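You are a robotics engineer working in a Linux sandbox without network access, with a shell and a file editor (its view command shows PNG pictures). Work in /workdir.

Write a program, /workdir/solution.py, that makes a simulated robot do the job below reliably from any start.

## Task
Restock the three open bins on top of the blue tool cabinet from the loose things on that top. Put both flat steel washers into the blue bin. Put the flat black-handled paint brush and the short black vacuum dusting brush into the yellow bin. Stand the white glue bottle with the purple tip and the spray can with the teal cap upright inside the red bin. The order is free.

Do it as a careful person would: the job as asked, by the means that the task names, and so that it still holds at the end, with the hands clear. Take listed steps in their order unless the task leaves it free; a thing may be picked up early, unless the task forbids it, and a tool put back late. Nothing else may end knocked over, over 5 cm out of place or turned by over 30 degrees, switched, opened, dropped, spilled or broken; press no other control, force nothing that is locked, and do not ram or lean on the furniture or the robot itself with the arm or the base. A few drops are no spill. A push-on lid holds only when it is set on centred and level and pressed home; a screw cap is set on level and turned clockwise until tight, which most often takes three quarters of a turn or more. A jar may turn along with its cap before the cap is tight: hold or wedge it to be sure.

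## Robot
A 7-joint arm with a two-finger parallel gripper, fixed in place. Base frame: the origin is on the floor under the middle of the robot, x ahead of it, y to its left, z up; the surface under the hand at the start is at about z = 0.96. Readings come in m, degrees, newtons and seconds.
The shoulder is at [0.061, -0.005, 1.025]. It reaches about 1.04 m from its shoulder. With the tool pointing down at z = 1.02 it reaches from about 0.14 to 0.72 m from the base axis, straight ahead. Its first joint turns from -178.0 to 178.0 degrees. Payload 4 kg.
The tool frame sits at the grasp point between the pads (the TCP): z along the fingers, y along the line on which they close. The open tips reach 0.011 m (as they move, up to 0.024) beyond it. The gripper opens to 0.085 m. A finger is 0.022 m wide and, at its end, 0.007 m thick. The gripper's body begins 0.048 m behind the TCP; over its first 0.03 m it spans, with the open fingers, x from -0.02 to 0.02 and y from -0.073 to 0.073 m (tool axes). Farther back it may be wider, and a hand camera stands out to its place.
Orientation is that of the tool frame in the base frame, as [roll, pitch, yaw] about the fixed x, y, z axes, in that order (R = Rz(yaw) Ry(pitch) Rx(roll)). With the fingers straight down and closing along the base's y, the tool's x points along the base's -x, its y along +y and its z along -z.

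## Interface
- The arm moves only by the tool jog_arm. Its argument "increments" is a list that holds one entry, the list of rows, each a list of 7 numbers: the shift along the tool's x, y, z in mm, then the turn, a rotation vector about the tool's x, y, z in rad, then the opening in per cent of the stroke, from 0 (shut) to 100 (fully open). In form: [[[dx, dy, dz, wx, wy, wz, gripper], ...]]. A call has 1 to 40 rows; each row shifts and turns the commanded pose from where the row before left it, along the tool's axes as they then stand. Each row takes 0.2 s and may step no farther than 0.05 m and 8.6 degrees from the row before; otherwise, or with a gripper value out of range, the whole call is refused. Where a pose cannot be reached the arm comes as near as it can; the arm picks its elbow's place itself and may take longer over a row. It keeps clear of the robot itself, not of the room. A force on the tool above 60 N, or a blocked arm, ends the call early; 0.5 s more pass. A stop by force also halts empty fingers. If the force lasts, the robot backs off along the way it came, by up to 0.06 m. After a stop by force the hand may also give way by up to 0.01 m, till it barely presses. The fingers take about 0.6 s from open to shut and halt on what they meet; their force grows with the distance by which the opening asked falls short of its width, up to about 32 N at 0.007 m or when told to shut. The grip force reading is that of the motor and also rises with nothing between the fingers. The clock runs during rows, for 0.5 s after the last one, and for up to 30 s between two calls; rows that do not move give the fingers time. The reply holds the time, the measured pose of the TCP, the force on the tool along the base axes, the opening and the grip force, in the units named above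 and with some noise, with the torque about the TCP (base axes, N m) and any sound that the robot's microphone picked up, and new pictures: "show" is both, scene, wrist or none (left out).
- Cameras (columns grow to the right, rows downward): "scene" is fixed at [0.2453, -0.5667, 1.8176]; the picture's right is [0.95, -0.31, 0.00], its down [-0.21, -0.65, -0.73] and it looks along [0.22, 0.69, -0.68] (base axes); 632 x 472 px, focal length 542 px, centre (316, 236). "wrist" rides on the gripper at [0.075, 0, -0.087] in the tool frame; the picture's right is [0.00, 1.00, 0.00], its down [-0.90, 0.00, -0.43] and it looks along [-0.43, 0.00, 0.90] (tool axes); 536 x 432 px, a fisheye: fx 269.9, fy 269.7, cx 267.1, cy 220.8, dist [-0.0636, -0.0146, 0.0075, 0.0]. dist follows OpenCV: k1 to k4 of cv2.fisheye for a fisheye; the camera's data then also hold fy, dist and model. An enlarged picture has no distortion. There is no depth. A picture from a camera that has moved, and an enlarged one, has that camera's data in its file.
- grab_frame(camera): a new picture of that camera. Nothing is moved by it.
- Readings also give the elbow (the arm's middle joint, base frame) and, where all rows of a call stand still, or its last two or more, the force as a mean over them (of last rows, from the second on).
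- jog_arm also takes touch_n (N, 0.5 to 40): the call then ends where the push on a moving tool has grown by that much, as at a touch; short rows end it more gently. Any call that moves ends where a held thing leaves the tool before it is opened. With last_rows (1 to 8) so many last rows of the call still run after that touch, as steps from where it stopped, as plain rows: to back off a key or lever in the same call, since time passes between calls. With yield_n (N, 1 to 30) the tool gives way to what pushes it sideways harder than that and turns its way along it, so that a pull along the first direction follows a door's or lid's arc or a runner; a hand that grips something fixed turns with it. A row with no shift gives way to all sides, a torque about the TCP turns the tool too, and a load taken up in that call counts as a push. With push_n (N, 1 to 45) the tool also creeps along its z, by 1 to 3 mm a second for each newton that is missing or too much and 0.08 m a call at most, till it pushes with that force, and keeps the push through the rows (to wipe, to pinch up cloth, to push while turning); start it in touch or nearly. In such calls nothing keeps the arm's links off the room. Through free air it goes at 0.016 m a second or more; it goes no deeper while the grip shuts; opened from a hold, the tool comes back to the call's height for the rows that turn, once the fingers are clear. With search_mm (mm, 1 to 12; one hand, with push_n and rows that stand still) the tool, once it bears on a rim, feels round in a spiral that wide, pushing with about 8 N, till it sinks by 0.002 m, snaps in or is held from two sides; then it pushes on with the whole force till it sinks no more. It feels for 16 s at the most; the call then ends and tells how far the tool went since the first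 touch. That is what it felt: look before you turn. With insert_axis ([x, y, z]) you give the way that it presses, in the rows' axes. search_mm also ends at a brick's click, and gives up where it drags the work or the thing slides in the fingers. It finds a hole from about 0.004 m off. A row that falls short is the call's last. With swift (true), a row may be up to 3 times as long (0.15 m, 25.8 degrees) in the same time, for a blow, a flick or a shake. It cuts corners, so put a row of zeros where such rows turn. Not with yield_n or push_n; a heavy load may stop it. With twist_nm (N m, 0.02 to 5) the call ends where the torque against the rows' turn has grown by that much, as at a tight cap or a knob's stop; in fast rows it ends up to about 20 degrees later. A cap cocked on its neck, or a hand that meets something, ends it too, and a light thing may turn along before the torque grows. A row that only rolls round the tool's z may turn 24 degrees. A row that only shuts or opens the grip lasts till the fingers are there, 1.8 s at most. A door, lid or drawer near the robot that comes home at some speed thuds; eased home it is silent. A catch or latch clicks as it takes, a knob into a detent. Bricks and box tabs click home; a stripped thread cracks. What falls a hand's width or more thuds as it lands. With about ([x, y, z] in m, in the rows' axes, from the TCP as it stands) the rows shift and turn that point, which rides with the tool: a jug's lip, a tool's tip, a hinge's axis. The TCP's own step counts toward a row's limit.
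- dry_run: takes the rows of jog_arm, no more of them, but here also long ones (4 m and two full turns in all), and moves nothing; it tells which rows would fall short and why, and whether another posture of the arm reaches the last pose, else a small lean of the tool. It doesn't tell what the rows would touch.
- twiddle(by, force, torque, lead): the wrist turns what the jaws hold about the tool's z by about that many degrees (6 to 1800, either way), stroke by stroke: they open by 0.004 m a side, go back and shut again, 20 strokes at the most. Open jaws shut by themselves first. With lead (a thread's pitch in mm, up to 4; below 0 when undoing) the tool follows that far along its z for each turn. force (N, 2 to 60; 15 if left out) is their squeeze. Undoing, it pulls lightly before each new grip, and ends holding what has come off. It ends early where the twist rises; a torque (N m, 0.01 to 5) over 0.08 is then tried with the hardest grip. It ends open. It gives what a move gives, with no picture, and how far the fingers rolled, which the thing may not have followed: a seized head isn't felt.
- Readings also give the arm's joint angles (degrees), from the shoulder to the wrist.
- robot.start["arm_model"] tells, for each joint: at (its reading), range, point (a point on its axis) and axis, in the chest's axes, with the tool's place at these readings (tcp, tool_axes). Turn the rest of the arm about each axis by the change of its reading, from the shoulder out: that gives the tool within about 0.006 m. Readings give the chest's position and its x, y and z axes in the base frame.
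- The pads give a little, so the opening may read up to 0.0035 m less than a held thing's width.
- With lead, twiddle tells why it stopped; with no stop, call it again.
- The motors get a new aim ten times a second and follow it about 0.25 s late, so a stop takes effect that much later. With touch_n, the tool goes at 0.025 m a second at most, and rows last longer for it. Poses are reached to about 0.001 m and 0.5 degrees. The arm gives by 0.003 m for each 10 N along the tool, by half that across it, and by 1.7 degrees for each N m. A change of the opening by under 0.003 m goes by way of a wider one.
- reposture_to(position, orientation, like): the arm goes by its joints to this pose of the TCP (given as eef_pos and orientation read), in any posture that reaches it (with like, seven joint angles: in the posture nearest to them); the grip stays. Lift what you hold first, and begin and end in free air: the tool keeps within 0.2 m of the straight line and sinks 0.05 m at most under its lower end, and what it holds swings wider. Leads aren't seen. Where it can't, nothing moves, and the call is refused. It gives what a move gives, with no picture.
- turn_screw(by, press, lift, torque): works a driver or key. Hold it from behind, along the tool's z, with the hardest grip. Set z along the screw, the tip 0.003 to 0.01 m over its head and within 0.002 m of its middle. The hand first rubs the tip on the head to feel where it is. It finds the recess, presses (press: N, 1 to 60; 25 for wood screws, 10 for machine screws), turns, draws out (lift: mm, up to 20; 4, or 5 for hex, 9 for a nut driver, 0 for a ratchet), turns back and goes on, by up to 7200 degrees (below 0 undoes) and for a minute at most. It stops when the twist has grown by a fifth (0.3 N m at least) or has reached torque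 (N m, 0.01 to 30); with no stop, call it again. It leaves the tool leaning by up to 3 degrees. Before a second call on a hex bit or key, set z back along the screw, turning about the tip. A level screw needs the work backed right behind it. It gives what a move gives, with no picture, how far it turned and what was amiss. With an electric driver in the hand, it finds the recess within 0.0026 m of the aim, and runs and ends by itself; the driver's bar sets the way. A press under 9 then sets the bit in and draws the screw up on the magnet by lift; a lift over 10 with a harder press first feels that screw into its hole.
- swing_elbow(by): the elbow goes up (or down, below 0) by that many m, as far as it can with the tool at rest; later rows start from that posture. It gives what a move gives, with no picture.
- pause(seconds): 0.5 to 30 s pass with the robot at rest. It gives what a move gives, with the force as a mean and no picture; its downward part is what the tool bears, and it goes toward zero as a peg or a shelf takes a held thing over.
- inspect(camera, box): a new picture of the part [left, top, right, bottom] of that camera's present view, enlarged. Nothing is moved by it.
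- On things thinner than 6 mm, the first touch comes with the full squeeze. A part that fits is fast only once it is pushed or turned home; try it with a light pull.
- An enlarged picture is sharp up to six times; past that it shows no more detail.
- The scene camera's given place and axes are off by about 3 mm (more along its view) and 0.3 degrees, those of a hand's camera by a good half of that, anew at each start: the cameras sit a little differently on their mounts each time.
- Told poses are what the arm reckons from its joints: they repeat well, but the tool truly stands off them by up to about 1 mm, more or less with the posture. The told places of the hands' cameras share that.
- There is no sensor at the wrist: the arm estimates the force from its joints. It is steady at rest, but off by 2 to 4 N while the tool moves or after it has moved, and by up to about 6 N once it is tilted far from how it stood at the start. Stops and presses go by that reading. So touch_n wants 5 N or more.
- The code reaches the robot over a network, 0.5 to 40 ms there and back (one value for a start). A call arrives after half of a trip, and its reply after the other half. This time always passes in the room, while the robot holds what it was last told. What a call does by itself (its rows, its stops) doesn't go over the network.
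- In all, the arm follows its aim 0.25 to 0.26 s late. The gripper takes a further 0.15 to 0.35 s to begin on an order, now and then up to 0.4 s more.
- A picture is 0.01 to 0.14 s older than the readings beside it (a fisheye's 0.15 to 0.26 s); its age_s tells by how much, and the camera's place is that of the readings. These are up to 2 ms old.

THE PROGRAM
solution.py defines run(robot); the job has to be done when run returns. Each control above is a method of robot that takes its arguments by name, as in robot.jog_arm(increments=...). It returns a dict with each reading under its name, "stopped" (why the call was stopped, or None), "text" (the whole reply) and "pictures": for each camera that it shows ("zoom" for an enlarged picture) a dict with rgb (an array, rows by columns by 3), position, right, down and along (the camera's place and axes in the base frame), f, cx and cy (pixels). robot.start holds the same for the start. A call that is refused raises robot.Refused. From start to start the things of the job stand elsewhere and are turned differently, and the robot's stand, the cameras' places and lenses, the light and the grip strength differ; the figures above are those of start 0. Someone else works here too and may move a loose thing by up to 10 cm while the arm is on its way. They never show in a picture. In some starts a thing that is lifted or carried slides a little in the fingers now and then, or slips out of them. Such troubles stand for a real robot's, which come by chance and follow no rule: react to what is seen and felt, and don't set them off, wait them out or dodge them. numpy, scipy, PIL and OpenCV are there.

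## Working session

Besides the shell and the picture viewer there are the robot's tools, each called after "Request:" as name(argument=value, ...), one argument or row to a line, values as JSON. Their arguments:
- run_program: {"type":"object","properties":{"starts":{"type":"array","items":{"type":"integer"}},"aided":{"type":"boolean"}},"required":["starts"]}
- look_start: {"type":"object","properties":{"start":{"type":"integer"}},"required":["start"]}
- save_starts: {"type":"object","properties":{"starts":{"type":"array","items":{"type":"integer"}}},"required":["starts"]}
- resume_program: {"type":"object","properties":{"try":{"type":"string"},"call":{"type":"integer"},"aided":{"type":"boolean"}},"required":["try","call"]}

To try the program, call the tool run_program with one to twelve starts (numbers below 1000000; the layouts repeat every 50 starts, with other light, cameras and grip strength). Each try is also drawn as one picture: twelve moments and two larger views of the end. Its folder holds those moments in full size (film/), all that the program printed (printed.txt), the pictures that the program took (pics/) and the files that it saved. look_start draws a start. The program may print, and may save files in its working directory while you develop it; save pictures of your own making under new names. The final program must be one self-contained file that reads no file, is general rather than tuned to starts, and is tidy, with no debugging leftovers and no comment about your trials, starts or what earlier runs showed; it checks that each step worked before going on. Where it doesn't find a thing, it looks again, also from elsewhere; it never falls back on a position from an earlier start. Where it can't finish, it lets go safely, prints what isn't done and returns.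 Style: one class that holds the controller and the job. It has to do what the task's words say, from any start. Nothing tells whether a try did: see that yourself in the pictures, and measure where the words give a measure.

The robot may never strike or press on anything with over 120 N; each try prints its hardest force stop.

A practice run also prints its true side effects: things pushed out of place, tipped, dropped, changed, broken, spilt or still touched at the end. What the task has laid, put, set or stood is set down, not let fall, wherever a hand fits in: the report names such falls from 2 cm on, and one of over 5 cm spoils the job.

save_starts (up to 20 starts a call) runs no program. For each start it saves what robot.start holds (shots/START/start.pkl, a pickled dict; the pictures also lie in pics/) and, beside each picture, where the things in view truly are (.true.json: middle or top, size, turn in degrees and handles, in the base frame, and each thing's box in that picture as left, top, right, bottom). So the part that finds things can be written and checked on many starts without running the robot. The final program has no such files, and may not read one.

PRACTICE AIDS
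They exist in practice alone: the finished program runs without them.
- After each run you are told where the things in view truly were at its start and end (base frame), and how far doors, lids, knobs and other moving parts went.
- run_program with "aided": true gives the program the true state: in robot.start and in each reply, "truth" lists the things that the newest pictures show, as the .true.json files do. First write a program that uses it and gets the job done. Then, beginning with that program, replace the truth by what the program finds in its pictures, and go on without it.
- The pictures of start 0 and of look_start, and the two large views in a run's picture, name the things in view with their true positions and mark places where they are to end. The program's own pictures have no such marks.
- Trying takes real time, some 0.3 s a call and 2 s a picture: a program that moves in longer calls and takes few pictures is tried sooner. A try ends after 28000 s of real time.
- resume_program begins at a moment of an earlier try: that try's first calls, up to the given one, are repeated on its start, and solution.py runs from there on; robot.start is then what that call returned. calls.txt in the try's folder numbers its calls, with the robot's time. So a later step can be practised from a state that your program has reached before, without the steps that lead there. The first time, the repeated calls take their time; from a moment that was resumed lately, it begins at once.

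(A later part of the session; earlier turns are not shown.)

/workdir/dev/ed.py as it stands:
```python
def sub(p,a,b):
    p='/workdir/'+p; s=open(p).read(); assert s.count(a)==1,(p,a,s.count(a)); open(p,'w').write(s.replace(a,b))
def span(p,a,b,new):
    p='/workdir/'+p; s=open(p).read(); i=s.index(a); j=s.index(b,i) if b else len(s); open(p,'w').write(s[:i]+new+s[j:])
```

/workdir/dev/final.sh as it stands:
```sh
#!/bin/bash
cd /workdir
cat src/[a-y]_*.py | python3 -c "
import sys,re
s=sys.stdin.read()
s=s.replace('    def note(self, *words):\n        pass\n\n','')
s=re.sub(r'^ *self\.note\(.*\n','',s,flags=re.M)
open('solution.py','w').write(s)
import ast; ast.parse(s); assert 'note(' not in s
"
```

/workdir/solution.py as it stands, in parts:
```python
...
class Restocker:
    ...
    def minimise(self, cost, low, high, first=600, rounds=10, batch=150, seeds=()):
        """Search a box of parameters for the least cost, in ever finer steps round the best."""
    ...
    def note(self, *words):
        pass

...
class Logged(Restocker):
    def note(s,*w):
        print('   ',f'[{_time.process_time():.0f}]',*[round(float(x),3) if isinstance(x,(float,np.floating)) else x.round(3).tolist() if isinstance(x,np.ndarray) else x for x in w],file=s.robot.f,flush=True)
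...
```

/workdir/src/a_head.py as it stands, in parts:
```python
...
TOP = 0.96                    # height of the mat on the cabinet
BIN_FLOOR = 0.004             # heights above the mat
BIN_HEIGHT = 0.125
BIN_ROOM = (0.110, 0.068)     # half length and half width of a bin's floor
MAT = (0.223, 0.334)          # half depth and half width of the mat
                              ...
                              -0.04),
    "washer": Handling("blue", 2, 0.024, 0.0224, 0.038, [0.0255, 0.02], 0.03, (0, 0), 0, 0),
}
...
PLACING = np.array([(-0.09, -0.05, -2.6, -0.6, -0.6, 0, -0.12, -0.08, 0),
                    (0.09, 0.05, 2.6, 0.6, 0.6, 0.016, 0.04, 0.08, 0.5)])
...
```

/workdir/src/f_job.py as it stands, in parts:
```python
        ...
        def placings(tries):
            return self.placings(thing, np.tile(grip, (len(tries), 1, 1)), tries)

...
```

```bash
cd /workdir; cat src/f_job.py
```

```text
    # ---------------------------------------------------------------- the job

    def approach(self, thing):
        """Bring the open fingers round a thing that is seen to be still there; give the plan."""
        doubted = False
        for attempt in range(8):
            self.look_from(thing.base[:3, 3])
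            seen = self.look_again(thing, from_afar=True)
            if not seen:
                raise RuntimeError(f"the {thing.kind} is not where it was")
            trusted = doubted and apart(seen.base, thing.base) < 0.008
            off_centre = aside(seen.base, thing.base) > 0.03
            thing.base, thing.rest, doubted = seen.base, seen.rest, False
            if off_centre:
                continue
            may_drag = attempt < 5 and not self.is_in_place(thing)
            if is_fallen(thing):
                if (self.stand_up(thing, WORST / 2) or (may_drag and self.drag(thing))
                        or self.stand_up(thing, WORST)):
                    continue
                raise RuntimeError(f"the hand has no room to stand the {thing.kind} up")
            grip, choice, cost = self.plan_grip(thing)
            tight = cost > 8 or self.pick_cost(thing, grip[None])[0] > 1.5
            if tight and may_drag and thing.kind in FLAT and self.drag(thing):
                continue
            if cost > WORST:
                if self.is_in_place(thing):
                    self.stowed.append(thing)
                raise RuntimeError(f"the hand has no room for the {thing.kind}")
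            goal = thing.base @ grip
            self.travel(goal @ shift(z=-HOVER), JOB[thing.kind].come)
            if ((trusted or self.is_unchanged(thing))
                    and self.slide(shift(z=0.005) @ goal, pace=0.005, touch_n=8)
                    and (trusted or self.is_unchanged(thing))):
                return grip, choice
            self.note("DOUBT", thing.kind)
            self.slide(goal @ shift(z=-HOVER))
            doubted = True
        raise RuntimeError(f"the fingers do not get round the {thing.kind}")

    def stand_up(self, thing, limit):
        """Tip a fallen thing up unless that costs over the limit; tell whether it was tried."""
        choice, cost = self.minimise(lambda tries: self.raisings(thing, thing.base, tries)[2],
                                     *RAISING)
        self.note("raise", thing.kind, choice, cost)
        if cost > limit:
            return False
        (frames,), (grip,), _ = self.raisings(thing, thing.base, choice[None])
        poses, opening = frames @ grip, JOB[thing.kind].come
        self.travel(poses[0] @ shift(z=-HOVER), opening)
        if self.slide(poses[0], pace=0.005, touch_n=8):
            self.set_fingers(0)
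            if self.holds(thing.kind) and self.slide(*shift(z=0.004) @ poses[1:], pace=0.01):
                self.touch_down(poses[-1])
                thing.base, thing.rest = frames[-1], np.eye(4)
            self.set_fingers(opening)
        self.slide(self.aim @ shift(z=-HOVER))
        return True

    def drag(self, thing):
        """Draw a lying thing into the open under the fingertips; tell whether it was tried."""
        touch, move, cost = self.plan_drag(thing)
        if cost > WORST or np.linalg.norm(move[:2, 3]) < 0.006:
            return False
        self.travel(touch @ shift(z=-HOVER), 0)
        if self.slide(shift(z=0.005) @ touch, pace=0.005, touch_n=8):
            self.touch_down(touch)
            self.slide(shift(z=-0.001) @ self.aim, shift(z=-0.001) @ move @ self.aim, pace=0.004)
            thing.base = move @ thing.base
        self.slide(self.aim @ shift(z=-HOVER))
        return True

    def pick(self, thing, grip):
        job, goal = JOB[thing.kind], thing.base @ grip
        if thing.kind in ("washer", "paint brush"):
            self.touch_down(shift(z=-0.001) @ goal)
            self.slide(shift(z=-0.0008) @ self.aim)
        else:
            self.slide(goal, pace=0.005, touch_n=8)
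        for opening in job.squeeze:
            self.set_fingers(opening)
        if not self.holds(thing.kind) or self.reading["gripper_width"] > job.width + 0.007:
            self.set_fingers(job.come)
            self.slide(goal @ shift(z=-HOVER))
            raise RuntimeError(f"the grip on the {thing.kind} failed")
        self.things = [other for other in self.things if other is not thing]
        self.held = body(thing.kind, np.linalg.inv(grip), thing.rest)
        self.held.origin = goal
        self.slide(shift(z=LIFT) @ goal, pace=0.006)
        if self.sag() > 0.01:
            raise RuntimeError(f"the {thing.kind} slid in the fingers")

    def sag(self):
        """How far a held can has slid down in the fingers: its cap then looks smaller."""
        if self.held.kind != "spray can":
            return 0
        view, sags = self.glance(), np.arange(0, 0.06, 0.001)
        cap = apply(self.pose @ self.held.base @ shift(z=-sags), ring(0.033, 0.171))
        seen = (colour_mask(view, "teal").sum(0) > 5).sum()
        self.note("sag", seen, sags[np.abs(np.ptp(project(view, cap)[0], axis=1) - seen).argmin()])
        return sags[np.abs(np.ptp(project(view, cap)[0], axis=1) - seen).argmin()]

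    def place(self, thing, grip, choice):
        def placings(tries):
            return self.placings(thing, np.tile(grip, (len(tries), 1, 1)), tries)

        job = JOB[thing.kind]
        for _ in range(4):
            choice, cost = self.minimise(lambda tries: placings(tries)[2], *PLACING, 300, 12, 100,
                                         [choice])
            (gate,), (spot,), _ = placings(choice[None])
            self.note("placing", choice, cost)
            self.travel(gate, self.opening)
            if thing.kind in TALL and self.look_round([self.glance(), self.glance("scene")]):
                continue
            near = shift(z=NEAR) @ spot
            if self.slide(near, pace=0.005, touch_n=8):
                self.touch_down(shift(z=-choice[5]) @ spot)
            elif self.pose[2, 3] - self.sag() > spot[2, 3] + 0.01:
                self.slide(gate)
                continue
            self.stowed.append(body(thing.kind, self.pose @ self.held.base))
            self.held = None
            self.set_fingers(job.go)
            self.slide(max(near, self.aim, key=lambda pose: pose[2, 3]), gate, pace=0.012)
            return
        raise RuntimeError(f"the {thing.kind} does not go into the {job.bin} bin")

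    def stow(self, thing):
        colour = JOB[thing.kind].bin
        grip, choice = self.approach(thing)
        self.pick(thing, grip)
        self.place(thing, grip, choice)
        known = len(self.things)
        self.look_into(colour)
        arrived = [other for other in self.things[known:] if other.kind == thing.kind]
        if not arrived:
            raise RuntimeError(f"the {thing.kind} is not to be seen in the {colour} bin")
        self.stowed.append(arrived[0])

    def put_back(self):
        """Set what is in the hand down where it was taken, or failing that on what is below it.

        The can is set down firmly: that presses its cap home again if it has come off.
        """
        kind = self.held.kind
        with suppress(RuntimeError):
            self.travel(shift(z=LIFT) @ self.held.origin, self.opening)
        if self.held:
            self.held = None
            self.slide(shift(z=TOP - self.aim[2, 3]) @ self.aim, pace=0.002,
                       touch_n=25 if kind == "spray can" else 7)
            self.set_fingers(JOB[kind].come)
            self.slide(self.aim @ shift(z=-HOVER))

    def work(self, failures):
        """See where everything is and stow it, first what has given the least trouble."""
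        self.survey()
        while todo := [thing for thing in self.things if not self.is_done(thing)
                       and failures[thing.kind] < ATTEMPTS * JOB[thing.kind].count]:
            todo.sort(key=lambda thing: list(JOB).index(thing.kind))
            thing = min(todo, key=lambda thing: failures[thing.kind] // 3)
            failures[thing.kind] += 1
            self.stow(thing)
        for kind in filter(self.missing, JOB):
            if failures[kind] < ATTEMPTS * JOB[kind].count:
                failures[kind] += JOB[kind].count
                raise RuntimeError(f"a {kind} is not to be seen")

    def run(self):
        failures = dict.fromkeys(JOB, 0)
        for _ in range(4 * ATTEMPTS):
            try:
                self.work(failures)
                break
            except (RuntimeError, self.robot.Refused) as trouble:
                print(f"Looking again: {trouble}.")
                self.note("TROUBLE", trouble)
            with suppress(RuntimeError, self.robot.Refused):
                if self.held:
                    self.put_back()
        with suppress(RuntimeError, self.robot.Refused):
            if self.cabinet:
                self.look_from((self.cabinet.base @ shift(-0.15))[:3, 3], 0.42)
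        for kind, job in JOB.items():
            done = sum(thing.kind == kind and self.is_in_place(thing) for thing in self.things)
            if done < job.count:
                print(f"Not done: {job.count - done} {kind} for the {job.bin} bin.")


def run(robot):
    Restocker(robot).run()
```

```bash
cd /workdir; cat src/b_see.py src/c_look.py
```

```text
class Restocker:
    """Finds the things, plans grips and ways that keep clear, and does and checks the job."""

    def __init__(self, robot):
        self.robot = robot
        self.reading = robot.start
        self.aim = self.pose
        self.opening = STROKE
        self.random = np.random.default_rng(0)
        model = robot.start["arm_model"]
        joints = np.array(model["point"])
        self.shoulder = robot.start["chest position"] + np.r_[joints[0, :2], joints[1, 2]]
        self.links = np.linalg.norm(np.diff([*joints[[1, 3, 5]], model["tcp"]], axis=0), axis=1)
        self.cabinet = None
        self.bins = {}
        self.contents = {colour: [] for colour in BINS}     # what lay in the bins beforehand
        self.things = []                                    # the things of the job, as last seen
        self.stowed = []                                    # where they were set down in the bins
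        self.held = None
        self.guard = {}                                     # options that make travel wary

    def minimise(self, cost, low, high, first=600, rounds=10, batch=150, seeds=()):
        """Search a box of parameters for the least cost, in ever finer steps round the best."""
        low, high = np.array(low, float), np.array(high, float)
        share = self.random.beta(1.5, 1.5, (first, len(low)))
        tried = np.vstack([*seeds, low + share * (high - low)])
        costs = cost(tried)
        for spread, keep in zip(np.geomspace(0.12, 0.003, rounds), np.geomspace(20, 3, rounds)):
            best = np.argsort(costs)[:round(keep)]
            steps = self.random.normal(0, spread, (batch, len(low))) * (high - low)
            steps *= self.random.random(steps.shape) < max(0.35, 2.5 / len(low))
            fresh = np.clip(tried[self.random.choice(best, batch)] + steps, low, high)
            tried, costs = np.vstack([tried[best], fresh]), np.r_[costs[best], cost(fresh)]
        return tried[costs.argmin()], costs.min()

    # ---------------------------------------------------------------- seeing

    def view(self, picture, on_hand):
        """A picture with its colours and the pixels that the arm or the lens's rim hides."""
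        view = dict(picture, on_hand=on_hand)
        view["hsv"] = cv2.cvtColor(cv2.GaussianBlur(view["rgb"], (0, 0), 0.7), cv2.COLOR_RGB2HSV)
        hidden = np.zeros(view["rgb"].shape[:2], np.uint8)
        if view.get("model") == "fisheye":
            hidden[:] = 1
            centre = round(view["cx"]), round(view["cy"])
            cv2.circle(hidden, centre, round(0.97 * view["f"]), 0, -1)
        balls = hand_balls(self.reading["gripper_width"])
        forearm = apply(self.pose, np.array([(0, 0, -self.links[2]), (0, 0, -0.2)]))
        arm = [self.shoulder - (0, 0, 0.3), self.shoulder, self.reading["elbow"], *forearm]
        for middle, radius in [*zip(apply(self.pose, balls[:, :3]), balls[:, 3] + 0.003),
                               *((point, 0.075) for point in along(arm, 0.03))]:
            ray = middle - view["position"]
            if ray @ view["along"] > 0.03:
                across = np.linalg.svd(ray[None])[2][1:]
                edge = np.column_stack(project(view, middle + ring(radius, 0)[:, :2] @ across))
                cv2.fillConvexPoly(hidden, cv2.convexHull(edge.round().astype(np.int32)), 1)
        return dict(view, hidden=hidden > 0)

    @staticmethod
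    def beyond(view, colour, points):
        """By how many pixels points lie outside a colour (inside: below 0; hidden: NaN)."""
        if colour not in view:
            mask = colour_mask(view, colour).astype(np.uint8)
            gap = (cv2.distanceTransform(1 - mask, cv2.DIST_L2, 3) + mask - 0.5
                   - cv2.distanceTransform(mask, cv2.DIST_L2, 3))
            view[colour] = np.where(view["hidden"], np.float32(np.nan), gap.clip(-99, 99))
        return sample(view, view[colour], points, np.nan)

    def in_sight(self, view, kind, pose, points):
        """Those points of a thing at a pose, if one is given, that no bin or tall thing hides."""
        if pose is None:
            return points
        rays = view["position"] - apply(pose, points)
        rays *= np.minimum(0.35 / np.linalg.norm(rays, axis=1, keepdims=True), 1)
        way = apply(pose, points) + np.linspace(0, 1, 60)[:, None, None] * rays
        others = self.bins | {thing.kind: thing for thing in self.things if thing.kind in TALL}
        if self.held:
            others["held"] = body(self.held.kind, self.pose @ self.held.base, self.held.rest)
        others.pop(kind, None)
        return points[distance(way, others.values()).min(0) > 0.003]

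    def marks(self, views, kind, pose=None):
        """For each view and each colour of a thing, the points where that colour should show."""
        return [(view, colour, self.in_sight(view, kind, pose, np.vstack(parts)[::3]))
                for colour, parts in coloured_parts(kind).items() for view in views]

    def stray(self, marks, poses):
        """The share of a thing's marks that would lie outside their colours at each pose."""
        total, weight = 0.06, 0.1
        for view, colour, points in marks:
            gap = self.beyond(view, colour, apply(poses, points))
            total += np.nan_to_num(np.sqrt(np.clip(gap - 1, 0, 20) / 20), nan=0.06).sum(-1)
            weight += np.where(np.isnan(gap), 0.1, 1).sum(-1)
        return total / weight

    def fit(self, views, kind, near, span, rest=np.eye(4), first=600):
        """The ground frame, within a span (x, y, heading) of another, that suits a thing's colours.

        Also gives the misfit: near 0 where its outline is seen there, 1 where it is not.
        """
        def stray(tries):
            return self.stray(marks, ground(*tries.T) @ rest)

        def misfit(tries):
            poses, total, weight = ground(*tries.T) @ rest, 1, 1
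            for view, points in zip(views, edges):
                slack = 0.003 if view["on_hand"] else 0.012
                slack = 1 + slack * view["f"] / np.linalg.norm(placed[0][0] - view["position"])
                gap = np.abs(self.beyond(view, colour, apply(poses, points))) / slack
                trust = 1.0 if view["on_hand"] else 0.5
                total += trust * np.nan_to_num(1 - np.exp(-gap ** 2), nan=0.1).sum(-1)
                weight += trust * np.where(np.isnan(gap), 0.1, 1).sum(-1)
            return total / weight + (0 if kind in BINS else stray(tries))

        colour, parts = next(iter(coloured_parts(kind).items()))
        cloud = np.vstack(parts)
        middle, fine = np.r_[near[:2, 3], heading_of(near)], np.minimum(span, (0.015, 0.015, 0.1))
        if span[0] > fine[0]:
            marks = self.marks(views, kind)
            middle, _ = self.minimise(stray, middle - span, middle + span, first, 8, 100, [middle])
        for reach in (fine, fine / 3):
            pose = ground(*middle) @ rest
            marks, placed = self.marks(views, kind, pose), [apply(pose, part) for part in parts]
            edges = [self.in_sight(view, kind, pose, cloud[contour(view["position"], placed)])
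                     for view in views]
            low, high = middle - reach, middle + reach
            middle, cost = self.minimise(misfit, low, high, 80, 5, 30, [middle])
        return ground(*middle), cost

    def find_cabinet(self, views):
        """Fit the blue rim with the dark mat inside it."""
        corners = np.array([(1, 1), (-1, 1), (-1, -1), (1, -1), (1, 1)])
        rim, inside = (along(np.column_stack([corners * np.add(MAT, by), np.full(5, z)]), 0.03)
                       for by, z in ((0.004, 0.012), (-0.02, 0)))
        maps = []
        for view in views:
            off = cv2.distanceTransform(np.uint8(~colour_mask(view, "blue")), cv2.DIST_L2, 3)
            on_top = (view["hsv"][..., 2] < 90) & (view["hsv"][..., 1] < 80)
            on_top |= colour_mask(view, "red") | colour_mask(view, "yellow")
            maps += [(view, np.sqrt(np.minimum(off / 20, 1)), rim),
                     (view, cv2.GaussianBlur(np.float32(~on_top), (0, 0), 3), inside)]

        def cost(tries):
            poses = ground(*tries.T)
            return np.mean([sample(view, image, apply(poses, points), 0.7).mean(-1)
                            for view, image, points in maps], axis=0)

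        best, misfit = self.minimise(cost, (0.4, -0.25, -0.2), (0.85, 0.25, 0.2), 3000, 12, 200)
        return body("cabinet", ground(*best)) if misfit < 0.6 else None

    def find_bin(self, views, colour):
        """The likeliest ground frame of a bin, anywhere on the cabinet, and its misfit."""
        fits = []
        while len(fits) < 12 and not any(misfit < 0.4 for _, misfit in fits):
            rough, _ = self.fit(views, colour, self.cabinet.base, (0.18, 0.29, np.pi), first=2500)
            fits += [self.fit(views, colour, rough @ turn(z=quarter * np.pi / 2), (0.05, 0.05, 0.4),
                              first=150) for quarter in range(4)]
        self.note("bin", colour, [round(float(f[1]), 2) for f in fits])
        return min(fits, key=lambda fit: fit[1])

    def find_tall(self, views, kind, near, span):
        """The sighting, if any, of a tall thing within a span of a place, standing or fallen."""
        stands, misfit = self.fit(views, kind, near, (*span, 0), first=2500)
        self.note("tall", kind, misfit)
        if misfit > 0.5:
            rest = lying(TALL[kind]) @ shift(z=-MIDDLE)
            lies, other = self.fit(views, kind, near, (*span, np.pi), rest, first=8000)
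            self.note("lying", kind, other)
            if other < min(misfit, 0.8):
                return [body(kind, lies, rest)]
        return [body(kind, stands)] if misfit < 0.8 else []

    def surface(self, view, colour, height, others, window=None):
        """A view redrawn from above, 1 mm to the pixel, on the mat or on a bin's floor.

        Gives the frame of the drawing, the points that its pixels show, and which of them are not
        hidden by the hand, the bins or the other things.
        """
        owner, half = (self.bins[colour], BIN_ROOM) if colour else (self.cabinet, MAT)
        frame = owner.base @ shift(z=BIN_FLOOR if colour else 0)
        low, high = -np.array(half), np.array(half)
        if window:
            middle = (np.linalg.inv(frame) @ window[0])[:2, 3].clip(low, high)
            low, high = np.maximum(low, middle - window[1]), np.minimum(high, middle + window[1])
        frame = frame @ shift(*low)
        x, y = np.mgrid[0:high[0] - low[0]:0.001, 0:high[1] - low[1]:0.001]
        points = apply(frame, np.stack([x, y, np.full_like(x, height)], -1))
        hidden = sample(view, np.float32(view["hidden"]), points, 1) > 0
        eye = apply(np.linalg.inv(frame), view["position"][None])[0]
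        shadow = np.zeros(x.shape, np.uint8)
        for thing in [*self.bins.values(), *others]:
            for solids in [[solid] for solid in thing.solids] if thing is owner else [thing.solids]:
                ray = apply(np.linalg.inv(frame) @ thing.base @ thing.rest, skin(solids)) - eye
                cast = eye + ray * ((height - eye[2]) / np.minimum(ray[:, 2:], -0.005))
                cv2.fillConvexPoly(shadow, cv2.convexHull(np.int32(1000 * cast[:, 1::-1])), 1)
        return frame, points, ~grow(hidden | (shadow > 0), 4)

    def find_flat(self, view, kind, colour=None, window=None):
        """The best matches of a flat thing in a view, on the mat or in a bin, with their scores."""
        others = [thing for thing in self.things
                  if thing.kind in TALL or (kind == "dusting brush" != thing.kind and not colour)]
        frame, points, seen = self.surface(view, colour, FLAT[kind].outline, others, window)
        if seen.sum() < 500:
            return []
        pixel = view["f"] * 0.001 / np.linalg.norm(points[seen].mean(0) - view["position"])
        rgb = cv2.GaussianBlur(np.float32(view["rgb"]), (0, 0), max(0.5, 0.5 * pixel))
        shade = np.log(rgb.mean(2) + 10)
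        if colour:
            shade = -np.log(np.maximum(rgb @ np.float32(TINTS[colour]), 0) + 40)
        shade = cv2.GaussianBlur(sample(view, shade, points), (0, 0), 0.8)
        if kind == "dusting brush" and not colour:  # black on black, told by its fine detail
            detail = np.hypot(*np.gradient(shade - cv2.GaussianBlur(shade, (0, 0), 2)))
            detail = 1 - np.exp(-(detail / (4 * np.median(detail[seen]))) ** 2)
            shade = 0.5 * cv2.morphologyEx(shade - 2 * detail, cv2.MORPH_OPEN, disc(3))
            shade = cv2.GaussianBlur(cv2.dilate(shade, disc(1)), (0, 0), 1.5)
        slope = np.tensordot((1, 1j), np.gradient(shade), 1)
        tone = np.tanh(2 * (shade - np.median(shade[seen])))
        share = 0 if kind == "washer" else 0.4
        slope *= (1 - share) * seen / np.hypot(np.abs(slope), 0.04)
        tone *= share * seen
        found = []
        for rest, outline in outlines(kind, not colour):
            for place, score in self.matches(slope, tone, stencil(outline),
                                             1 if kind == "washer" else 72):
                found.append(body(kind, frame @ shift(*place[:2]) @ turn(z=place[2]), rest))
                found[-1].score = score
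        self.note("flat", kind, colour, [round(float(f.score), 2) for f in self.distinct(found)[:3]])
        least = FLAT[kind].in_bin if colour else FLAT[kind].on_mat
        return self.distinct([thing for thing in found
                              if thing.score > least - 0.1 * self.was_set_down(thing)])

    def find_contents(self, view, colour):
        """Boxes round whatever lies in a bin: all that has not the hue of its floor."""
        frame, points, seen = self.surface(view, colour, 0.008, self.things)
        rgb = np.stack([sample(view, view["rgb"][..., band], points) for band in range(3)], -1)
        hue = cv2.GaussianBlur(rgb + 1, (0, 0), 1.5)
        hue /= hue.sum(-1, keepdims=True)
        floor = np.median(hue[seen], axis=0) - 1 / 3
        foreign = seen & ((hue - 1 / 3) @ floor < 0.4 * floor @ floor)
        boxes = []
        for blob in cv2.findContours(np.uint8(grow(foreign, 3)), cv2.RETR_EXTERNAL,
                                     cv2.CHAIN_APPROX_SIMPLE)[0]:
            (x, y), (length, width), angle = cv2.minAreaRect(blob[..., ::-1])
            if length * width > 400:
                base = frame @ shift(x / 1000, y / 1000) @ turn(z=np.radians(angle))
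                box = (0, 0, 0.02, length / 2000, width / 2000, 0.02, 0)
                boxes.append(body("contents", base, solids=[box]))
                self.note("contents", colour, x, y, length, width)
        return boxes

    def matches(self, slope, tone, marks, headings):
        """The places (x, y, heading) where a stencil best suits a drawing's slopes and tones."""
        def cost(places):
            spin = np.exp(1j * places[:, 2:])
            score = 0
            for image, points, weights in ((slope, marks.edge, marks.normals * spin),
                                           (tone, marks.fill, marks.tones)):
                cells = 1000 * (points * spin + (places[:, :2] @ (1, 1j))[:, None])
                values = map_coordinates(image, [cells.real, cells.imag], order=1)
                score += (values * weights.conj()).real.sum(-1)
            return -score

        def spectrum(points, weights):
            stamp = np.zeros(size, np.complex64)
            cells = np.round(points / 0.002)
            np.add.at(stamp, (np.int32(cells.real), np.int32(cells.imag)), weights)
            return fft.fft2(stamp).conj()

        rows, columns = len(tone) // 2, len(tone.T) // 2
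        size = [fft.next_fast_len(side + 52) for side in (rows, columns)]
        slopes, tones = (fft.fft2(np.complex64(image[:2 * rows, :2 * columns])
                                  .reshape(rows, 2, columns, 2).mean((1, 3)), size)
                         for image in (slope, tone))
        angles = np.arange(headings) * 2 * np.pi / headings
        spectra = (slopes * spectrum(marks.edge * spin, marks.normals * spin)
                   + tones * spectrum(marks.fill * spin, marks.tones)
                   for spin in np.exp(1j * angles))
        scores = [fft.ifft2(product).real[:rows, :columns] for product in spectra]
        best, which = np.max(scores, axis=0), np.argmax(scores, axis=0)
        span = (0.004, 0.004, 0.08 * (headings > 1))
        for _ in range(3):
            i, j = np.unravel_index(best.argmax(), best.shape)
            best[max(i - 8, 0):i + 9, max(j - 8, 0):j + 9] = -1
            place = np.array([0.002 * i, 0.002 * j, angles[which[i, j]]])
            place, lowest = self.minimise(cost, place - span, place + span, 80, 6, 30, [place])
            yield place, -lowest

    @staticmethod
    def distinct(matches):
        """The matches from best to worst, without those that repeat a better one."""
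        kept = []
        for match in sorted(matches, key=lambda thing: -thing.score):
            if all(aside(match.base, other.base) > 0.018 for other in kept):
                kept.append(match)
        return kept

    def note(self, *words):
        pass

    @property
    def pose(self):
        return tool_pose(self.reading)

    def glance(self, camera="wrist"):
        reply = self.robot.grab_frame(camera=camera)
        return self.view(reply["pictures"][camera], camera == "wrist")

    def close_up(self, point, radius):
        """An enlarged picture of what is round a point, by the hand's camera."""
        lens = self.robot.start["pictures"]["wrist"]
        point = apply(tool_pose(self.robot.start) @ np.linalg.inv(self.pose), point[None])[0]
        column, row = project(lens, point)
        half = lens["f"] * np.arctan(radius / np.linalg.norm(point - lens["position"]))
        box = np.clip([column - half, row - half, column + half, row + half],
                      0, lens["rgb"].shape[1::-1] * 2)
        reply = self.robot.inspect(camera="wrist", box=[int(side) for side in box])
        return self.view(reply["pictures"]["zoom"], True)

    def look_from(self, point, height=0.37):
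        """Bring the hand's camera straight over a point, leaning the tool out as reach demands."""
        azimuth = np.arctan2(*(point[:2] - self.shoulder[:2])[::-1])
        poses = (ground(*point[:2], azimuth, height) @ turn(y=-np.linspace(0.44, 1.0, 15))
                 @ DOWN @ shift(*-CAMERA))
        self.travel(poses[self.strain(poses).argmin()], STROKE)
        self.unwind(azimuth)

    def bin_of(self, thing):
        """The colour of the bin that a thing is in, if any."""
        middle = apply(thing.base @ thing.rest, skin(thing.solids)).mean(0, keepdims=True)
        for colour, box in self.bins.items():
            if (np.abs(apply(np.linalg.inv(box.base), middle)[0, :2]) < BIN_ROOM).all():
                return colour
        return None

    def is_in_place(self, thing):
        return self.bin_of(thing) == JOB[thing.kind].bin and not is_fallen(thing)

    def was_set_down(self, thing):
        slack = 0.01 if thing.kind == "washer" else 0.02
        return any(other.kind == thing.kind and aside(other.base, thing.base) < slack
                   for other in self.stowed)

    def is_done(self, thing):
        """Whether a thing is in its place and was set down there, and did not just fall in."""
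        return self.is_in_place(thing) and self.was_set_down(thing)

    def missing(self, kind):
        return JOB[kind].count - sum(thing.kind == kind for thing in self.things)

    def add_things(self, found):
        """Note those of the sightings that are of things whose place is not known."""
        for thing in found:
            known = [other.base for other in self.things if other.kind == thing.kind]
            if self.missing(thing.kind) and all(aside(thing.base, base) > 0.011 for base in known):
                self.things.append(thing)
                self.note("ADD", thing.kind, thing.base[:3, 3], np.degrees(heading_of(thing.base)))

    def move_bin(self, colour, base):
        """Note a bin's new place, with all that lies in it."""
        box = self.bins[colour]
        inside = [thing for thing in self.things if self.bin_of(thing) == colour]
        for thing in inside + self.contents[colour]:
            thing.base = shift(*(base - box.base)[:2, 3]) @ thing.base
        box.base = base
        self.note("BIN", colour, base[:2, 3], np.degrees(heading_of(base)))

    def look_for_cabinet(self):
        for azimuth in (0, 0.35, -0.35):
            self.travel(turn(z=azimuth) @ ground(0.48, 0, 0, 0.34) @ turn(y=-0.44) @ DOWN, STROKE)
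            self.cabinet = self.find_cabinet([self.glance(), self.glance("scene")])
            if self.cabinet:
                return
        raise RuntimeError("the cabinet is not to be seen")

    def sweep(self, depth):
        """Wide and close views from a row of places across the top, shifted a little each time."""
        side = 1 if self.pose[1, 3] > self.cabinet.base[1, 3] else -1
        depth, width = self.random.uniform((depth - 0.02, 0.21), (depth + 0.02, 0.26))
        wide, close = [], []
        for y in side * np.linspace(width, -width, 5):
            point = (self.cabinet.base @ shift(depth, y))[:3, 3]
            self.look_from(point)
            wide.append(self.glance())
            close.append(self.close_up(point + (0.03, 0, 0), 0.2))
        return wide + [self.glance("scene")], close

    def survey(self):
        """Look over the top and into the bins, and from elsewhere while something is missing."""
        if not self.cabinet:
            self.look_for_cabinet()
        self.things = [thing for thing in self.things if thing.kind in FLAT and self.is_done(thing)]
        for row, depth in enumerate((-0.1, 0.06, -0.17)):
            wide, close = self.sweep(depth)
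            for colour in BINS:
                if colour not in self.bins:
                    self.bins[colour] = body("bin", self.find_bin(wide, colour)[0])
            for kind in filter(self.missing, JOB):
                if kind in TALL:
                    self.add_things(self.find_tall(wide, kind, self.cabinet.base, MAT))
                else:
                    found = [thing for view in close for thing in self.find_flat(view, kind)]
                    self.add_things(self.distinct(found))
            for colour in BINS if row == 0 else ():
                self.look_into(colour)
            if not any(map(self.missing, JOB)):
                break
        self.guard = {"touch_n": 15} if any(map(self.missing, TALL)) else {}

    def locate_bin(self, views, colour):
        """Note just where a bin is. Its back is the end with neither a cut-out nor a label."""
        base, misfit = self.fit(views, colour, self.bins[colour].base, (0.015, 0.015, 0.1))
        self.note("refit", colour, misfit)
        if misfit > 0.4:
            base, misfit = min((base, misfit), self.find_bin(views, colour), key=lambda fit: fit[1])
        if misfit > 0.6:
            raise RuntimeError(f"the {colour} bin is not to be seen")
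        back = np.mgrid[0.116:0.117, -0.045:0.05:0.015, 0.045:0.12:0.012].reshape(3, -1).T
        ends = [base, base @ turn(z=np.pi)]
        gaps = [self.stray([(view, colour, self.in_sight(view, colour, pose, back))
                            for view in views], pose) for pose in ends]
        self.note("ends", colour, *gaps)
        self.move_bin(colour, ends[np.argmin(gaps)])

    def look_into(self, colour):
        """Look into a bin from above: note its place, what it held before, and what has come in."""
        middle = self.bins[colour].base[:3, 3]
        self.look_from(middle + self.random.uniform((-0.05, -0.01, 0), (-0.01, 0.01, 0)))
        wide, close = [self.glance(), self.glance("scene")], self.close_up(middle, 0.15)
        self.locate_bin(wide, colour)
        self.look_round(wide)
        for kind in filter(self.missing, JOB):
            self.add_things(self.find_flat(close, kind, colour) if kind in FLAT
                            else self.find_tall(wide, kind, self.bins[colour].base, (0.13, 0.13)))
        if not any(self.bin_of(thing) == colour for thing in self.things):
            self.contents[colour] = self.find_contents(close, colour)

    def look_round(self, views):
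        """Follow the tall things that are seen to have been moved; tell whether any was."""
        moved, span = False, (0.12, 0.12, 0.4)
        for thing in [thing for thing in self.things if thing.kind in TALL]:
            base, misfit = self.fit(views, thing.kind, thing.base, span, thing.rest, first=300)
            before, after = (self.stray(self.marks(views, thing.kind, pose), pose)
                             for pose in (thing.base @ thing.rest, base @ thing.rest))
            self.note("round", thing.kind, before, after, misfit, np.linalg.norm((base - thing.base)[:2, 3]))
            if misfit < 0.4 and after < before - 0.15:
                self.note("MOVED", thing.kind)
                thing.base, moved = base, True
        return moved

    def look_again(self, thing, from_afar=False):
        """A fresh sighting of a thing near its last place, or None."""
        views = [self.glance(), self.glance("scene")]
        self.look_round(views)
        if thing.kind in TALL:
            found = self.find_tall(views, thing.kind, thing.base, (0.13, 0.13))
        else:
            view = self.close_up(thing.base[:3, 3], 0.14) if from_afar else views[0]
            found = self.find_flat(view, thing.kind, self.bin_of(thing), (thing.base, 0.16))
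        found = min(found[:JOB[thing.kind].count], default=None,
                    key=lambda other: aside(other.base, thing.base))
        self.note("again", thing.kind, found and found.base[:3, 3], found and apart(found.base, thing.base))
        return found

    def is_unchanged(self, thing):
        """Whether a thing and the tall ones round it are seen to be still where they were."""
        before = np.array([other.base for other in self.things])
        seen = self.look_again(thing)
        return (seen and apart(seen.base, thing.base) < 0.012
                and np.allclose(before, [other.base for other in self.things]))
```

```bash
cd /workdir; cat src/d_plan.py src/e_move.py
```

```text
    # ---------------------------------------------------------------- planning

    def obstacles(self, without=None):
        """What the hand keeps well clear of, and the low things that it may come close to."""
        things = [thing for thing in self.things + sum(self.contents.values(), [])
                  if thing is not without]
        high = [thing for thing in things if thing.kind in TALL] + list(self.bins.values())
        return (high + [self.cabinet] if self.cabinet else high,
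                [thing for thing in things if thing.kind not in TALL])

    def strain(self, poses):
        """A penalty for tool poses near the end of the arm's reach or of a joint, elbow up."""
        upper, fore, hand = self.links
        x, z = poses[..., :3, 0], poses[..., :3, 2]
        wrist = poses[..., :3, 3] - hand * z - self.shoulder
        span, level = np.linalg.norm(wrist, axis=-1), np.linalg.norm(wrist[..., :2], axis=-1)
        rise = np.arctan2(wrist[..., 2], level) + np.arccos(
            np.clip((upper ** 2 + span ** 2 - fore ** 2) / (2 * upper * span), -1, 1))
        elbow = wrist * (upper * np.cos(rise) / level)[..., None]
        elbow[..., 2] = upper * np.sin(rise)
        forearm = wrist - elbow
        forearm /= np.linalg.norm(forearm, axis=-1, keepdims=True)
        bend = np.arccos(np.clip((forearm * z).sum(-1), -1, 1))
        hinge = np.cross(forearm, z)
        roll = np.arctan2((x * hinge).sum(-1), (x * np.cross(z, hinge)).sum(-1))
        return (over(span, upper + fore - 0.022, 0.005) + over(-span, -0.33, 0.015)
                + over(bend, 1.9, 0.05) + over(-bend, -0.3, 0.08) + over(abs(roll), 2.45, 0.12)
                + over(-elbow[..., 2], -0.21, 0.02))

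    @staticmethod
    def room(poses, opening, bodies, load=None):
        """The clearance of the hand, with a load (points in the tool frame), at each pose."""
        balls = hand_balls(opening)
        middles = apply(poses, balls[:, :3])
        above_mat = middles[..., 2] - TOP + FAR * (balls[:, 2] > -0.015)
        room = (np.minimum(distance(middles, bodies), above_mat) - balls[:, 3]).min(-1)
        if load is None:
            return room
        return np.minimum(room, distance(apply(poses, load), bodies).min(-1))

    @staticmethod
    def crowding(room, wanted):
        return over(-room, -wanted, wanted / 2) + over(-room, -wanted / 4, 0.001)

    @staticmethod
    def grips(kind, spin, pitch, roll, at):
        """Tool poses that grip a thing, in its ground frame. With a pitch the camera goes up."""
        width = JOB[kind].width
        if "brush" in kind:
            spin = np.pi * np.round(spin / np.pi)
        height, depth = {"spray can": (0.117, 0.011),
                         "glue bottle": (0.1415, 0.013),
                         "dusting brush": (0.018, 0.012)}.get(kind, (0, 0))
        low_corner = 0 if depth else np.clip(0.03 * pitch, -0.009, 0.009)
        grips = (shift(at, 0, height) @ turn(z=spin) @ turn(y=-pitch) @ turn(x=roll) @ DOWN
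                 @ shift(low_corner, 0, depth - tip_reach(width)))
        lowest = apply(grips, tip_corners(width))[..., 2].min(-1)
        return shift(z=np.maximum((0.003 if depth else 0) - lowest, 0)) @ grips

    def pick_cost(self, thing, grips):
        """The cost of coming down to each grip and of lifting the thing."""
        high, low = self.obstacles(without=thing)
        opening, poses = JOB[thing.kind].come, (thing.base @ grips)[:, None]
        way = poses @ shift(z=-HOVER * np.array([0, 0.4, 1]))
        lifted = shift(z=np.array([0.03, 0.15])) @ poses
        way = np.concatenate([way, lifted[:, :1]], 1)
        return (self.crowding(self.room(way, opening, high).min(1), 0.016)
                + 0.5 * self.crowding(self.room(poses[:, 0], opening, low) + 0.002, 0.008)
                + self.strain(way).max(1) + self.strain(lifted[:, 1]))

    def placings(self, thing, grips, choices):
        """For grips and choices within PLACING: poses over the bin, poses in it, and their cost."""
        x, y, yaw, lean_x, lean_y, gap, gate_x, gate_y, gate_lean = choices.T
        job, is_tall = JOB[thing.kind], thing.kind in TALL
        target = self.bins[job.bin].base
        if is_tall:
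            lean_x = lean_y = gap = gate_x = gate_y = gate_lean = 0 * x
        held = np.linalg.inv(grips)
        load = apply(held @ thing.rest, skin(thing.solids))
        spot = lean(lean_x, lean_y) @ turn(z=yaw - heading_of(grips)) @ grips
        spot[:, :3, 3] = apply(target, np.column_stack([x, y, 0 * x])) - 0.015 * spot[:, :3, 2]
        lowest = np.minimum(apply(spot, load)[..., 2].min(-1),
                            apply(spot, tip_corners(job.width))[..., 2].min(-1))
        spot = shift(z=TOP + BIN_FLOOR + gap - lowest) @ spot
        outward = target[:2, 3] / np.linalg.norm(target[:2, 3])
        gate = lean(*np.outer(outward, gate_lean)) @ spot
        gate[:, :3, 3] = spot[:, :3, 3] + np.column_stack([gate_x, gate_y, 0 * x + 0.145])
        way = np.concatenate([spot[:, None], between(shift(z=NEAR) @ spot, gate, 5)], 1)
        high, low = self.obstacles(without=thing)
        lies = spot @ held
        cost = (self.crowding(self.room(way, job.go, high, load[:, None]).min(1), 0.012)
                + 0.3 * self.crowding(self.room(spot, job.go, low, load) + 0.004, 0.01)
                + self.strain(way).max(1)
                + over(lies[:, 2, 3], TOP + BIN_FLOOR, 0.012) + (1 - lies[:, 2, 2]) * 5
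                + (gate_x ** 2 + gate_y ** 2) * 30 + gate_lean ** 2 + 0.1 * yaw ** 2)
        others = [other.base for other in self.things
                  if other is not thing and self.bin_of(other) == job.bin]
        depth = np.sign(target[:2, 0] @ outward) * (np.linalg.inv(target) @ lies)[:, 0, 3]
        if is_tall:     # the first of two goes to the far end, out of the way of the second
            cost += self.crowding(distance(apply(spot, load), high).min(-1), 0.024)
            cost += 0 if others else over(0.045, depth, 0.01)
        elif thing.kind == "washer":
            cost += over(0.06, aside(lies, others[0]), 0.02) if others else over(0.03, depth, 0.03)
        return gate, spot, cost

    def plan_grip(self, thing):
        """The grip that suits both the thing's place and its bin best, and its cost."""
        def cost(tries):
            grips = self.grips(thing.kind, *tries[:, :4].T)
            pitch, roll, at = tries[:, 1:4].T
            return (self.pick_cost(thing, grips) + self.placings(thing, grips, tries[:, 4:])[2]
                    + 1.5 * pitch ** 2 + (roll / 0.5) ** 2 + (at / 0.05) ** 2)

        job = JOB[thing.kind]
        spin = -heading_of(thing.base)
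        low = np.r_[spin - np.pi, job.pitch[0], -job.roll, job.span, PLACING[0]]
        high = np.r_[spin + np.pi, job.pitch[1], job.roll, 0, PLACING[1]]
        axis = wrap(2 * heading_of(self.bins[job.bin].base)) / 2
        seeds = [(spin, pitch, 0, job.span / 3, x, 0, axis, 0, 0, 0, 0, 0, 0.15)
                 for pitch in np.clip((0, 0.25, 0.5), *job.pitch) for x in (-0.045, 0, 0.045)]
        best, cost = self.minimise(cost, low, high, 1200, 22, 170, seeds)
        self.note("plan", thing.kind, best.round(3).tolist(), round(cost, 2))
        return self.grips(thing.kind, *best[:4]), best[4:], cost

    def raisings(self, thing, bases, choices):
        """For choices within RAISING: frames that tip a fallen thing up, grips, and their cost."""
        job, (pitch, swing, x, y) = JOB[thing.kind], choices.T[..., None]
        share = np.linspace(0, 1, 7)
        frames = (bases[..., None, :, :] @ shift(share * x - MIDDLE, share * y)
                  @ turn(z=share * swing) @ turn(y=-share * np.pi / 2) @ shift(MIDDLE) @ thing.rest)
        grips = self.grips(thing.kind, np.pi * (pitch < 0), pitch, 0, 0)
        way = with_approaches(frames @ grips)
        high, low = self.obstacles(without=thing)
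        room = distance(apply(frames, skin(thing.solids)), high + low).min(-1)
        foot = (np.linalg.inv(self.cabinet.base) @ frames[:, -1])[:, :2, 3]
        cost = (self.crowding(self.room(way, job.come, high).min(1), 0.012)
                + self.crowding(self.room(way[:, 0], job.width, high), 0.012)
                + over(np.minimum(room[:, 0], 0.01), room.min(1), 0.004)
                + over(0.05, room[:, -1], 0.03) + over(abs(foot) + 0.055, MAT, 0.003).sum(1)
                + self.strain(way).max(1)
                + (over(0.9, abs(pitch), 0.1) + swing ** 2 + 100 * (x ** 2 + y ** 2))[:, 0])
        return frames, grips[:, 0], cost

    def plan_drag(self, thing):
        """Where shut fingers press on a lying thing, and the shift that draws it into the open."""
        def touches(tries):
            at, yaw, pitch, roll = tries[:, :4].T
            corner = shift(np.clip(0.1 * pitch, -0.011, 0.011), np.clip(0.05 * roll, -0.007, 0.007))
            return (thing.base @ top @ shift(at) @ turn(z=yaw + spin)
                    @ turn(y=-pitch) @ turn(x=-roll) @ DOWN @ corner @ shift(z=-tip_reach(0)))

        def taking(bases, choices):
            if is_fallen(thing):
                return self.raisings(thing, bases, choices)[2]
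            yaw, at = choices.T
            poses = bases @ self.grips(thing.kind, spin + yaw, 0.3 * job.pitch[1], 0, at)
            return 3 * self.pick_cost(thing, np.linalg.inv(thing.base) @ poses) + 200 * at ** 2

        def cost(tries):
            at, yaw, pitch, roll, x, y = tries[:, :6].T
            moves = shift(*np.linspace([0 * x, 0 * y], [x, y], 14, axis=-1))
            way = with_approaches(moves @ touches(tries)[:, None])
            room = distance(apply(moves, outside), high + low).min(-1)
            return (self.crowding(self.room(way, 0, high).min(1) - 0.005, 0.01)
                    + self.strain(way).max(1)
                    + over(np.minimum(room[:, 0], 0.01), room.min(1), 0.004)
                    + over(-abs(pitch), -0.25, 0.25) + pitch ** 2 + 4 * roll ** 2 + 0.1 * yaw ** 2
                    + 30 * (x ** 2 + y ** 2) + 200 * at ** 2
                    + taking(moves[:, -1] @ thing.base, tries[:, 6:]))

        job, spin = JOB[thing.kind], -heading_of(thing.base)
        if is_fallen(thing):
            top, choices = shift(-0.03, 0, 2 * TALL[thing.kind]), RAISING
        else:
            top, choices = shift(z=FLAT[thing.kind].top), [(-np.pi, job.span), (np.pi, 0)]
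        high, low = self.obstacles(without=thing)
        outside = apply(thing.base @ thing.rest, skin(thing.solids))
        presses = [(job.span, -2.4, -0.9, -0.9, -0.2, -0.2),
                   (-job.span / 2, 2.4, 0.9, 0.9, 0.1, 0.2)]
        best, cost = self.minimise(cost, *np.hstack([presses, choices]), 1500, 22, 150)
        self.note("drag", thing.kind, best, cost)
        return touches(best[None])[0], shift(*best[4:6]), cost

    def plan_way(self, goal, opening):
        """Waypoints (place, lean and yaw) on which the hand and its load get to the goal freely."""
        def ways(tries):
            points = np.tile(ends[[0, 0, 1, 1]], (len(tries), 1, 1))
            detour = tries.reshape(-1, 2, 4)
            points[:, 1:3, :3] += detour[..., :3]
            points[:, 1:3, 3:5] += detour[..., 3:] * outward
            return points

        def trouble(tries, steps=7):
            points = ways(tries)
            share = (np.arange(steps)[:, None] + 1) / steps
            poses = to_pose(points[:, :-1, None] + share * np.diff(points, axis=1)[:, :, None])
            poses = poses.reshape(len(tries), -1, 4, 4)
            gone = np.linalg.norm(poses[..., None, :3, 3] - ends[:, :3], axis=-1)
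            wanted = np.minimum((at_ends + 0.1 * np.maximum(gone - 0.04, 0)).min(-1), 0.025)
            cost = over(wanted - self.room(poses, opening, high, load), 0.001, 0.004)
            cost += np.maximum(self.strain(poses) - (strained * (gone < 0.1)).max(-1), 0)
            if load is not None:
                height = apply(poses, load)[..., 2].min(-1) - TOP
                away = np.linalg.norm(poses[..., None, :2, 3] - ends[:, :2], axis=-1).min(-1)
                cost += over(np.minimum(2 * away, 0.06), height, 0.015)
                for colour in set(BINS) - {JOB[self.held.kind].bin}:
                    local = apply(np.linalg.inv(self.bins[colour].base), poses[..., :3, 3])
                    cost += 0.5 * (np.abs(local[..., :2]) - 0.015 < BIN_ROOM).all(-1)
                if self.held.kind in TALL:
                    cost += over(1 - (poses @ self.held.base)[..., 2, 2], 0.002, 0.02)
            return cost.max(1)

        def cost(tries):
            steps = np.diff(ways(tries), axis=1)[..., :5] * (1, 1, 1, 0.2, 0.2)
            return trouble(tries) + np.linalg.norm(steps, axis=-1).sum(1)

        high = self.obstacles()[0]
        load = apply(self.held.base @ self.held.rest, skin(self.held.solids)) if self.held else None
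        ends = np.array([self.here(), to_vector(goal)])
        at_ends = self.room(to_pose(ends), opening, high, load)
        strained = self.strain(to_pose(ends))
        outward = ends[:, :2] / np.linalg.norm(ends[:, :2], axis=1, keepdims=True)
        seeds = np.array([np.column_stack([np.zeros((2, 2)), np.maximum(level - ends[:, 2], 0),
                                           [leaning] * 2]).ravel()
                          for level in (TOP, *np.arange(1.1, 1.34, 0.03)) for leaning in (0, 0.2)])
        best = seeds[cost(seeds).argmin()]
        if trouble(best[None], 25)[0] > 0.05:
            best, _ = self.minimise(cost, (-0.15, -0.15, 0, -0.3) * 2, (0.1, 0.15, 0.25, 0.6) * 2,
                                    150, 12, 60, seeds)
        self.note("way", best.round(3).tolist(), trouble(best[None], 25)[0].round(2))
        if trouble(best[None], 25)[0] > 6:
            raise RuntimeError("there is no free way for the hand")
        return ways(best[None])[0, 1:]

    # ---------------------------------------------------------------- moving

    def here(self):
        """The commanded place, lean and yaw, the yaw counted as the last joint is wound."""
        vector = to_vector(self.aim)
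        wound = np.radians(self.reading["joint angles"][6]) + np.arctan2(vector[1], vector[0])
        vector[5] = wound + wrap(vector[5] - wound)
        return vector

    def holds(self, kind):
        """Whether the fingers squeeze something as wide as a thing of this kind."""
        return (JOB[kind].least < self.reading["gripper_width"]
                and self.reading["finger_force"] > 1.5
                and "left the tool" not in (self.reading["stopped"] or ""))

    def jog(self, poses, **options):
        """Go through poses, one to a row; tell whether the tool has got to the last."""
        poses = np.array([self.aim, *poses])
        steps = np.linalg.inv(poses[:-1]) @ poses[1:]
        rows = np.column_stack([1000 * steps[:, :3, 3],
                                Rotation.from_matrix(steps[:, :3, :3]).as_rotvec(),
                                np.full(len(steps), 100 * self.opening / STROKE)])
        self.reading = self.robot.jog_arm(increments=[rows.tolist()], **options)
        arrived = not self.reading["stopped"] and apart(poses[-1], self.pose) < 0.008
        way = np.concatenate(between(poses[:-1], poses[1:], 12))
        self.aim = poses[-1] if arrived else way[apart(way, self.pose).argmin()]
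        if not arrived and apart(self.aim, self.pose) > 0.003:
            self.aim = self.pose
        if self.held and not self.holds(self.held.kind):
            kind, self.held = self.held.kind, None
            raise RuntimeError(f"the {kind} slipped out of the fingers")
        if self.held and "heard: pop" in self.reading["text"]:
            raise RuntimeError("a cap came off")
        return arrived

    def follow(self, waypoints, pace, **options):
        """Go through waypoints by steps of the pace; tell whether the last one was reached."""
        points = [self.here()]
        for waypoint in waypoints:
            way = waypoint - points[-1]
            swing = np.hypot(np.linalg.norm(way[3:5]), way[5]) / min(0.11, 4 * pace)
            count = int(np.ceil(max(np.linalg.norm(way[:3]) / pace, swing) - 0.01))
            points += [*np.linspace(points[-1], waypoint, count + 1)[1:]]
        poses = to_pose(np.array(points[1:] + points[-1:] * 2))
        return all(self.jog(poses[first:first + 40], **options)
                   for first in range(0, len(poses), 40))

    def slide(self, *poses, pace=0.015, **options):
        """Go along short straight lines that are known to be free."""
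        waypoints = to_vector(np.array(poses))
        waypoints[:, 5] = self.here()[5] + wrap(waypoints[:, 5] - self.here()[5])
        return self.follow(waypoints, pace, **options)

    def travel(self, goal, opening):
        """Go to a pose by a free way, with the fingers at this opening."""
        for _ in range(3):
            self.aim = self.pose
            waypoints = self.plan_way(goal, max(opening, self.reading["gripper_width"]))
            self.opening = opening
            if self.follow(waypoints, 0.028 if self.held else 0.04, **self.guard):
                return
            if self.reading["stopped"] or np.linalg.norm(self.reading["force"]) > 12:
                self.slide(shift(z=0.02) @ self.pose)
                break
            self.reading = self.robot.swing_elbow(by=0.3)
        raise RuntimeError("the arm did not get where it was sent")

    def unwind(self, azimuth):
        """Bring the arm back into one plane before its elbow's drift winds a joint to its stop."""
        if abs(self.reading["joint angles"][2]) > 35:
            with suppress(self.robot.Refused):
                self.reading = self.robot.reposture_to(
                    position=self.reading["eef_pos"], orientation=self.reading["orientation"],
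                    like=[-float(np.degrees(azimuth)), 15, 0, 60, 0, 80, 0])

    def touch_down(self, goal):
        """Sink to a pose, or a little below it, until the tool or its load bears on something."""
        for _ in range(4):
            before = self.pose[2, 3]
            self.slide(shift(z=-0.005) @ goal, pace=0.0015, touch_n=6)
            if self.pose[2, 3] < goal[2, 3] + 0.001 or before - self.pose[2, 3] < 0.0015:
                return
            self.slide(shift(z=0.001) @ self.aim)

    def set_fingers(self, opening):
        self.opening = opening
        self.jog([self.aim] * 3)
```

```bash
cd /workdir; python3 - <<'E'
import sys
sys.path.insert(0,'dev')
from ed import *
sub('src/a_head.py',"BIN_FLOOR = 0.004             # heights above the mat\nBIN_HEIGHT = 0.125\n","BIN_FLOOR = 0.004             # height of a bin's floor above the mat\n")
sub('src/a_head.py',"[0.0255, 0.02]","[0.0255, 0.0215]")
sub('src/f_job.py',"""            choice, cost = self.minimise(lambda tries: placings(tries)[2], *PLACING, 300, 12, 100,
                                         [choice])""","""            choice, _ = self.minimise(lambda tries: placings(tries)[2], *PLACING, 300, 12, 100,
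                                      [choice])""")
sub('src/f_job.py','self.note("placing", choice, cost)','self.note("placing", choice, _)')
E
grep -n BIN_HEIGHT src/*.py; dev/final.sh; wc -l solution.py; awk 'length>100' solution.py | head; python3 -m pyflakes solution.py 2>&1 | head; grep -n -i -E "truth|aided|debug|trial|open\(|note\(|start [0-9]" solution.py | head; python3 -c "import solution"
```

```text
1344 solution.py
python3.13: No module named pyflakes
```

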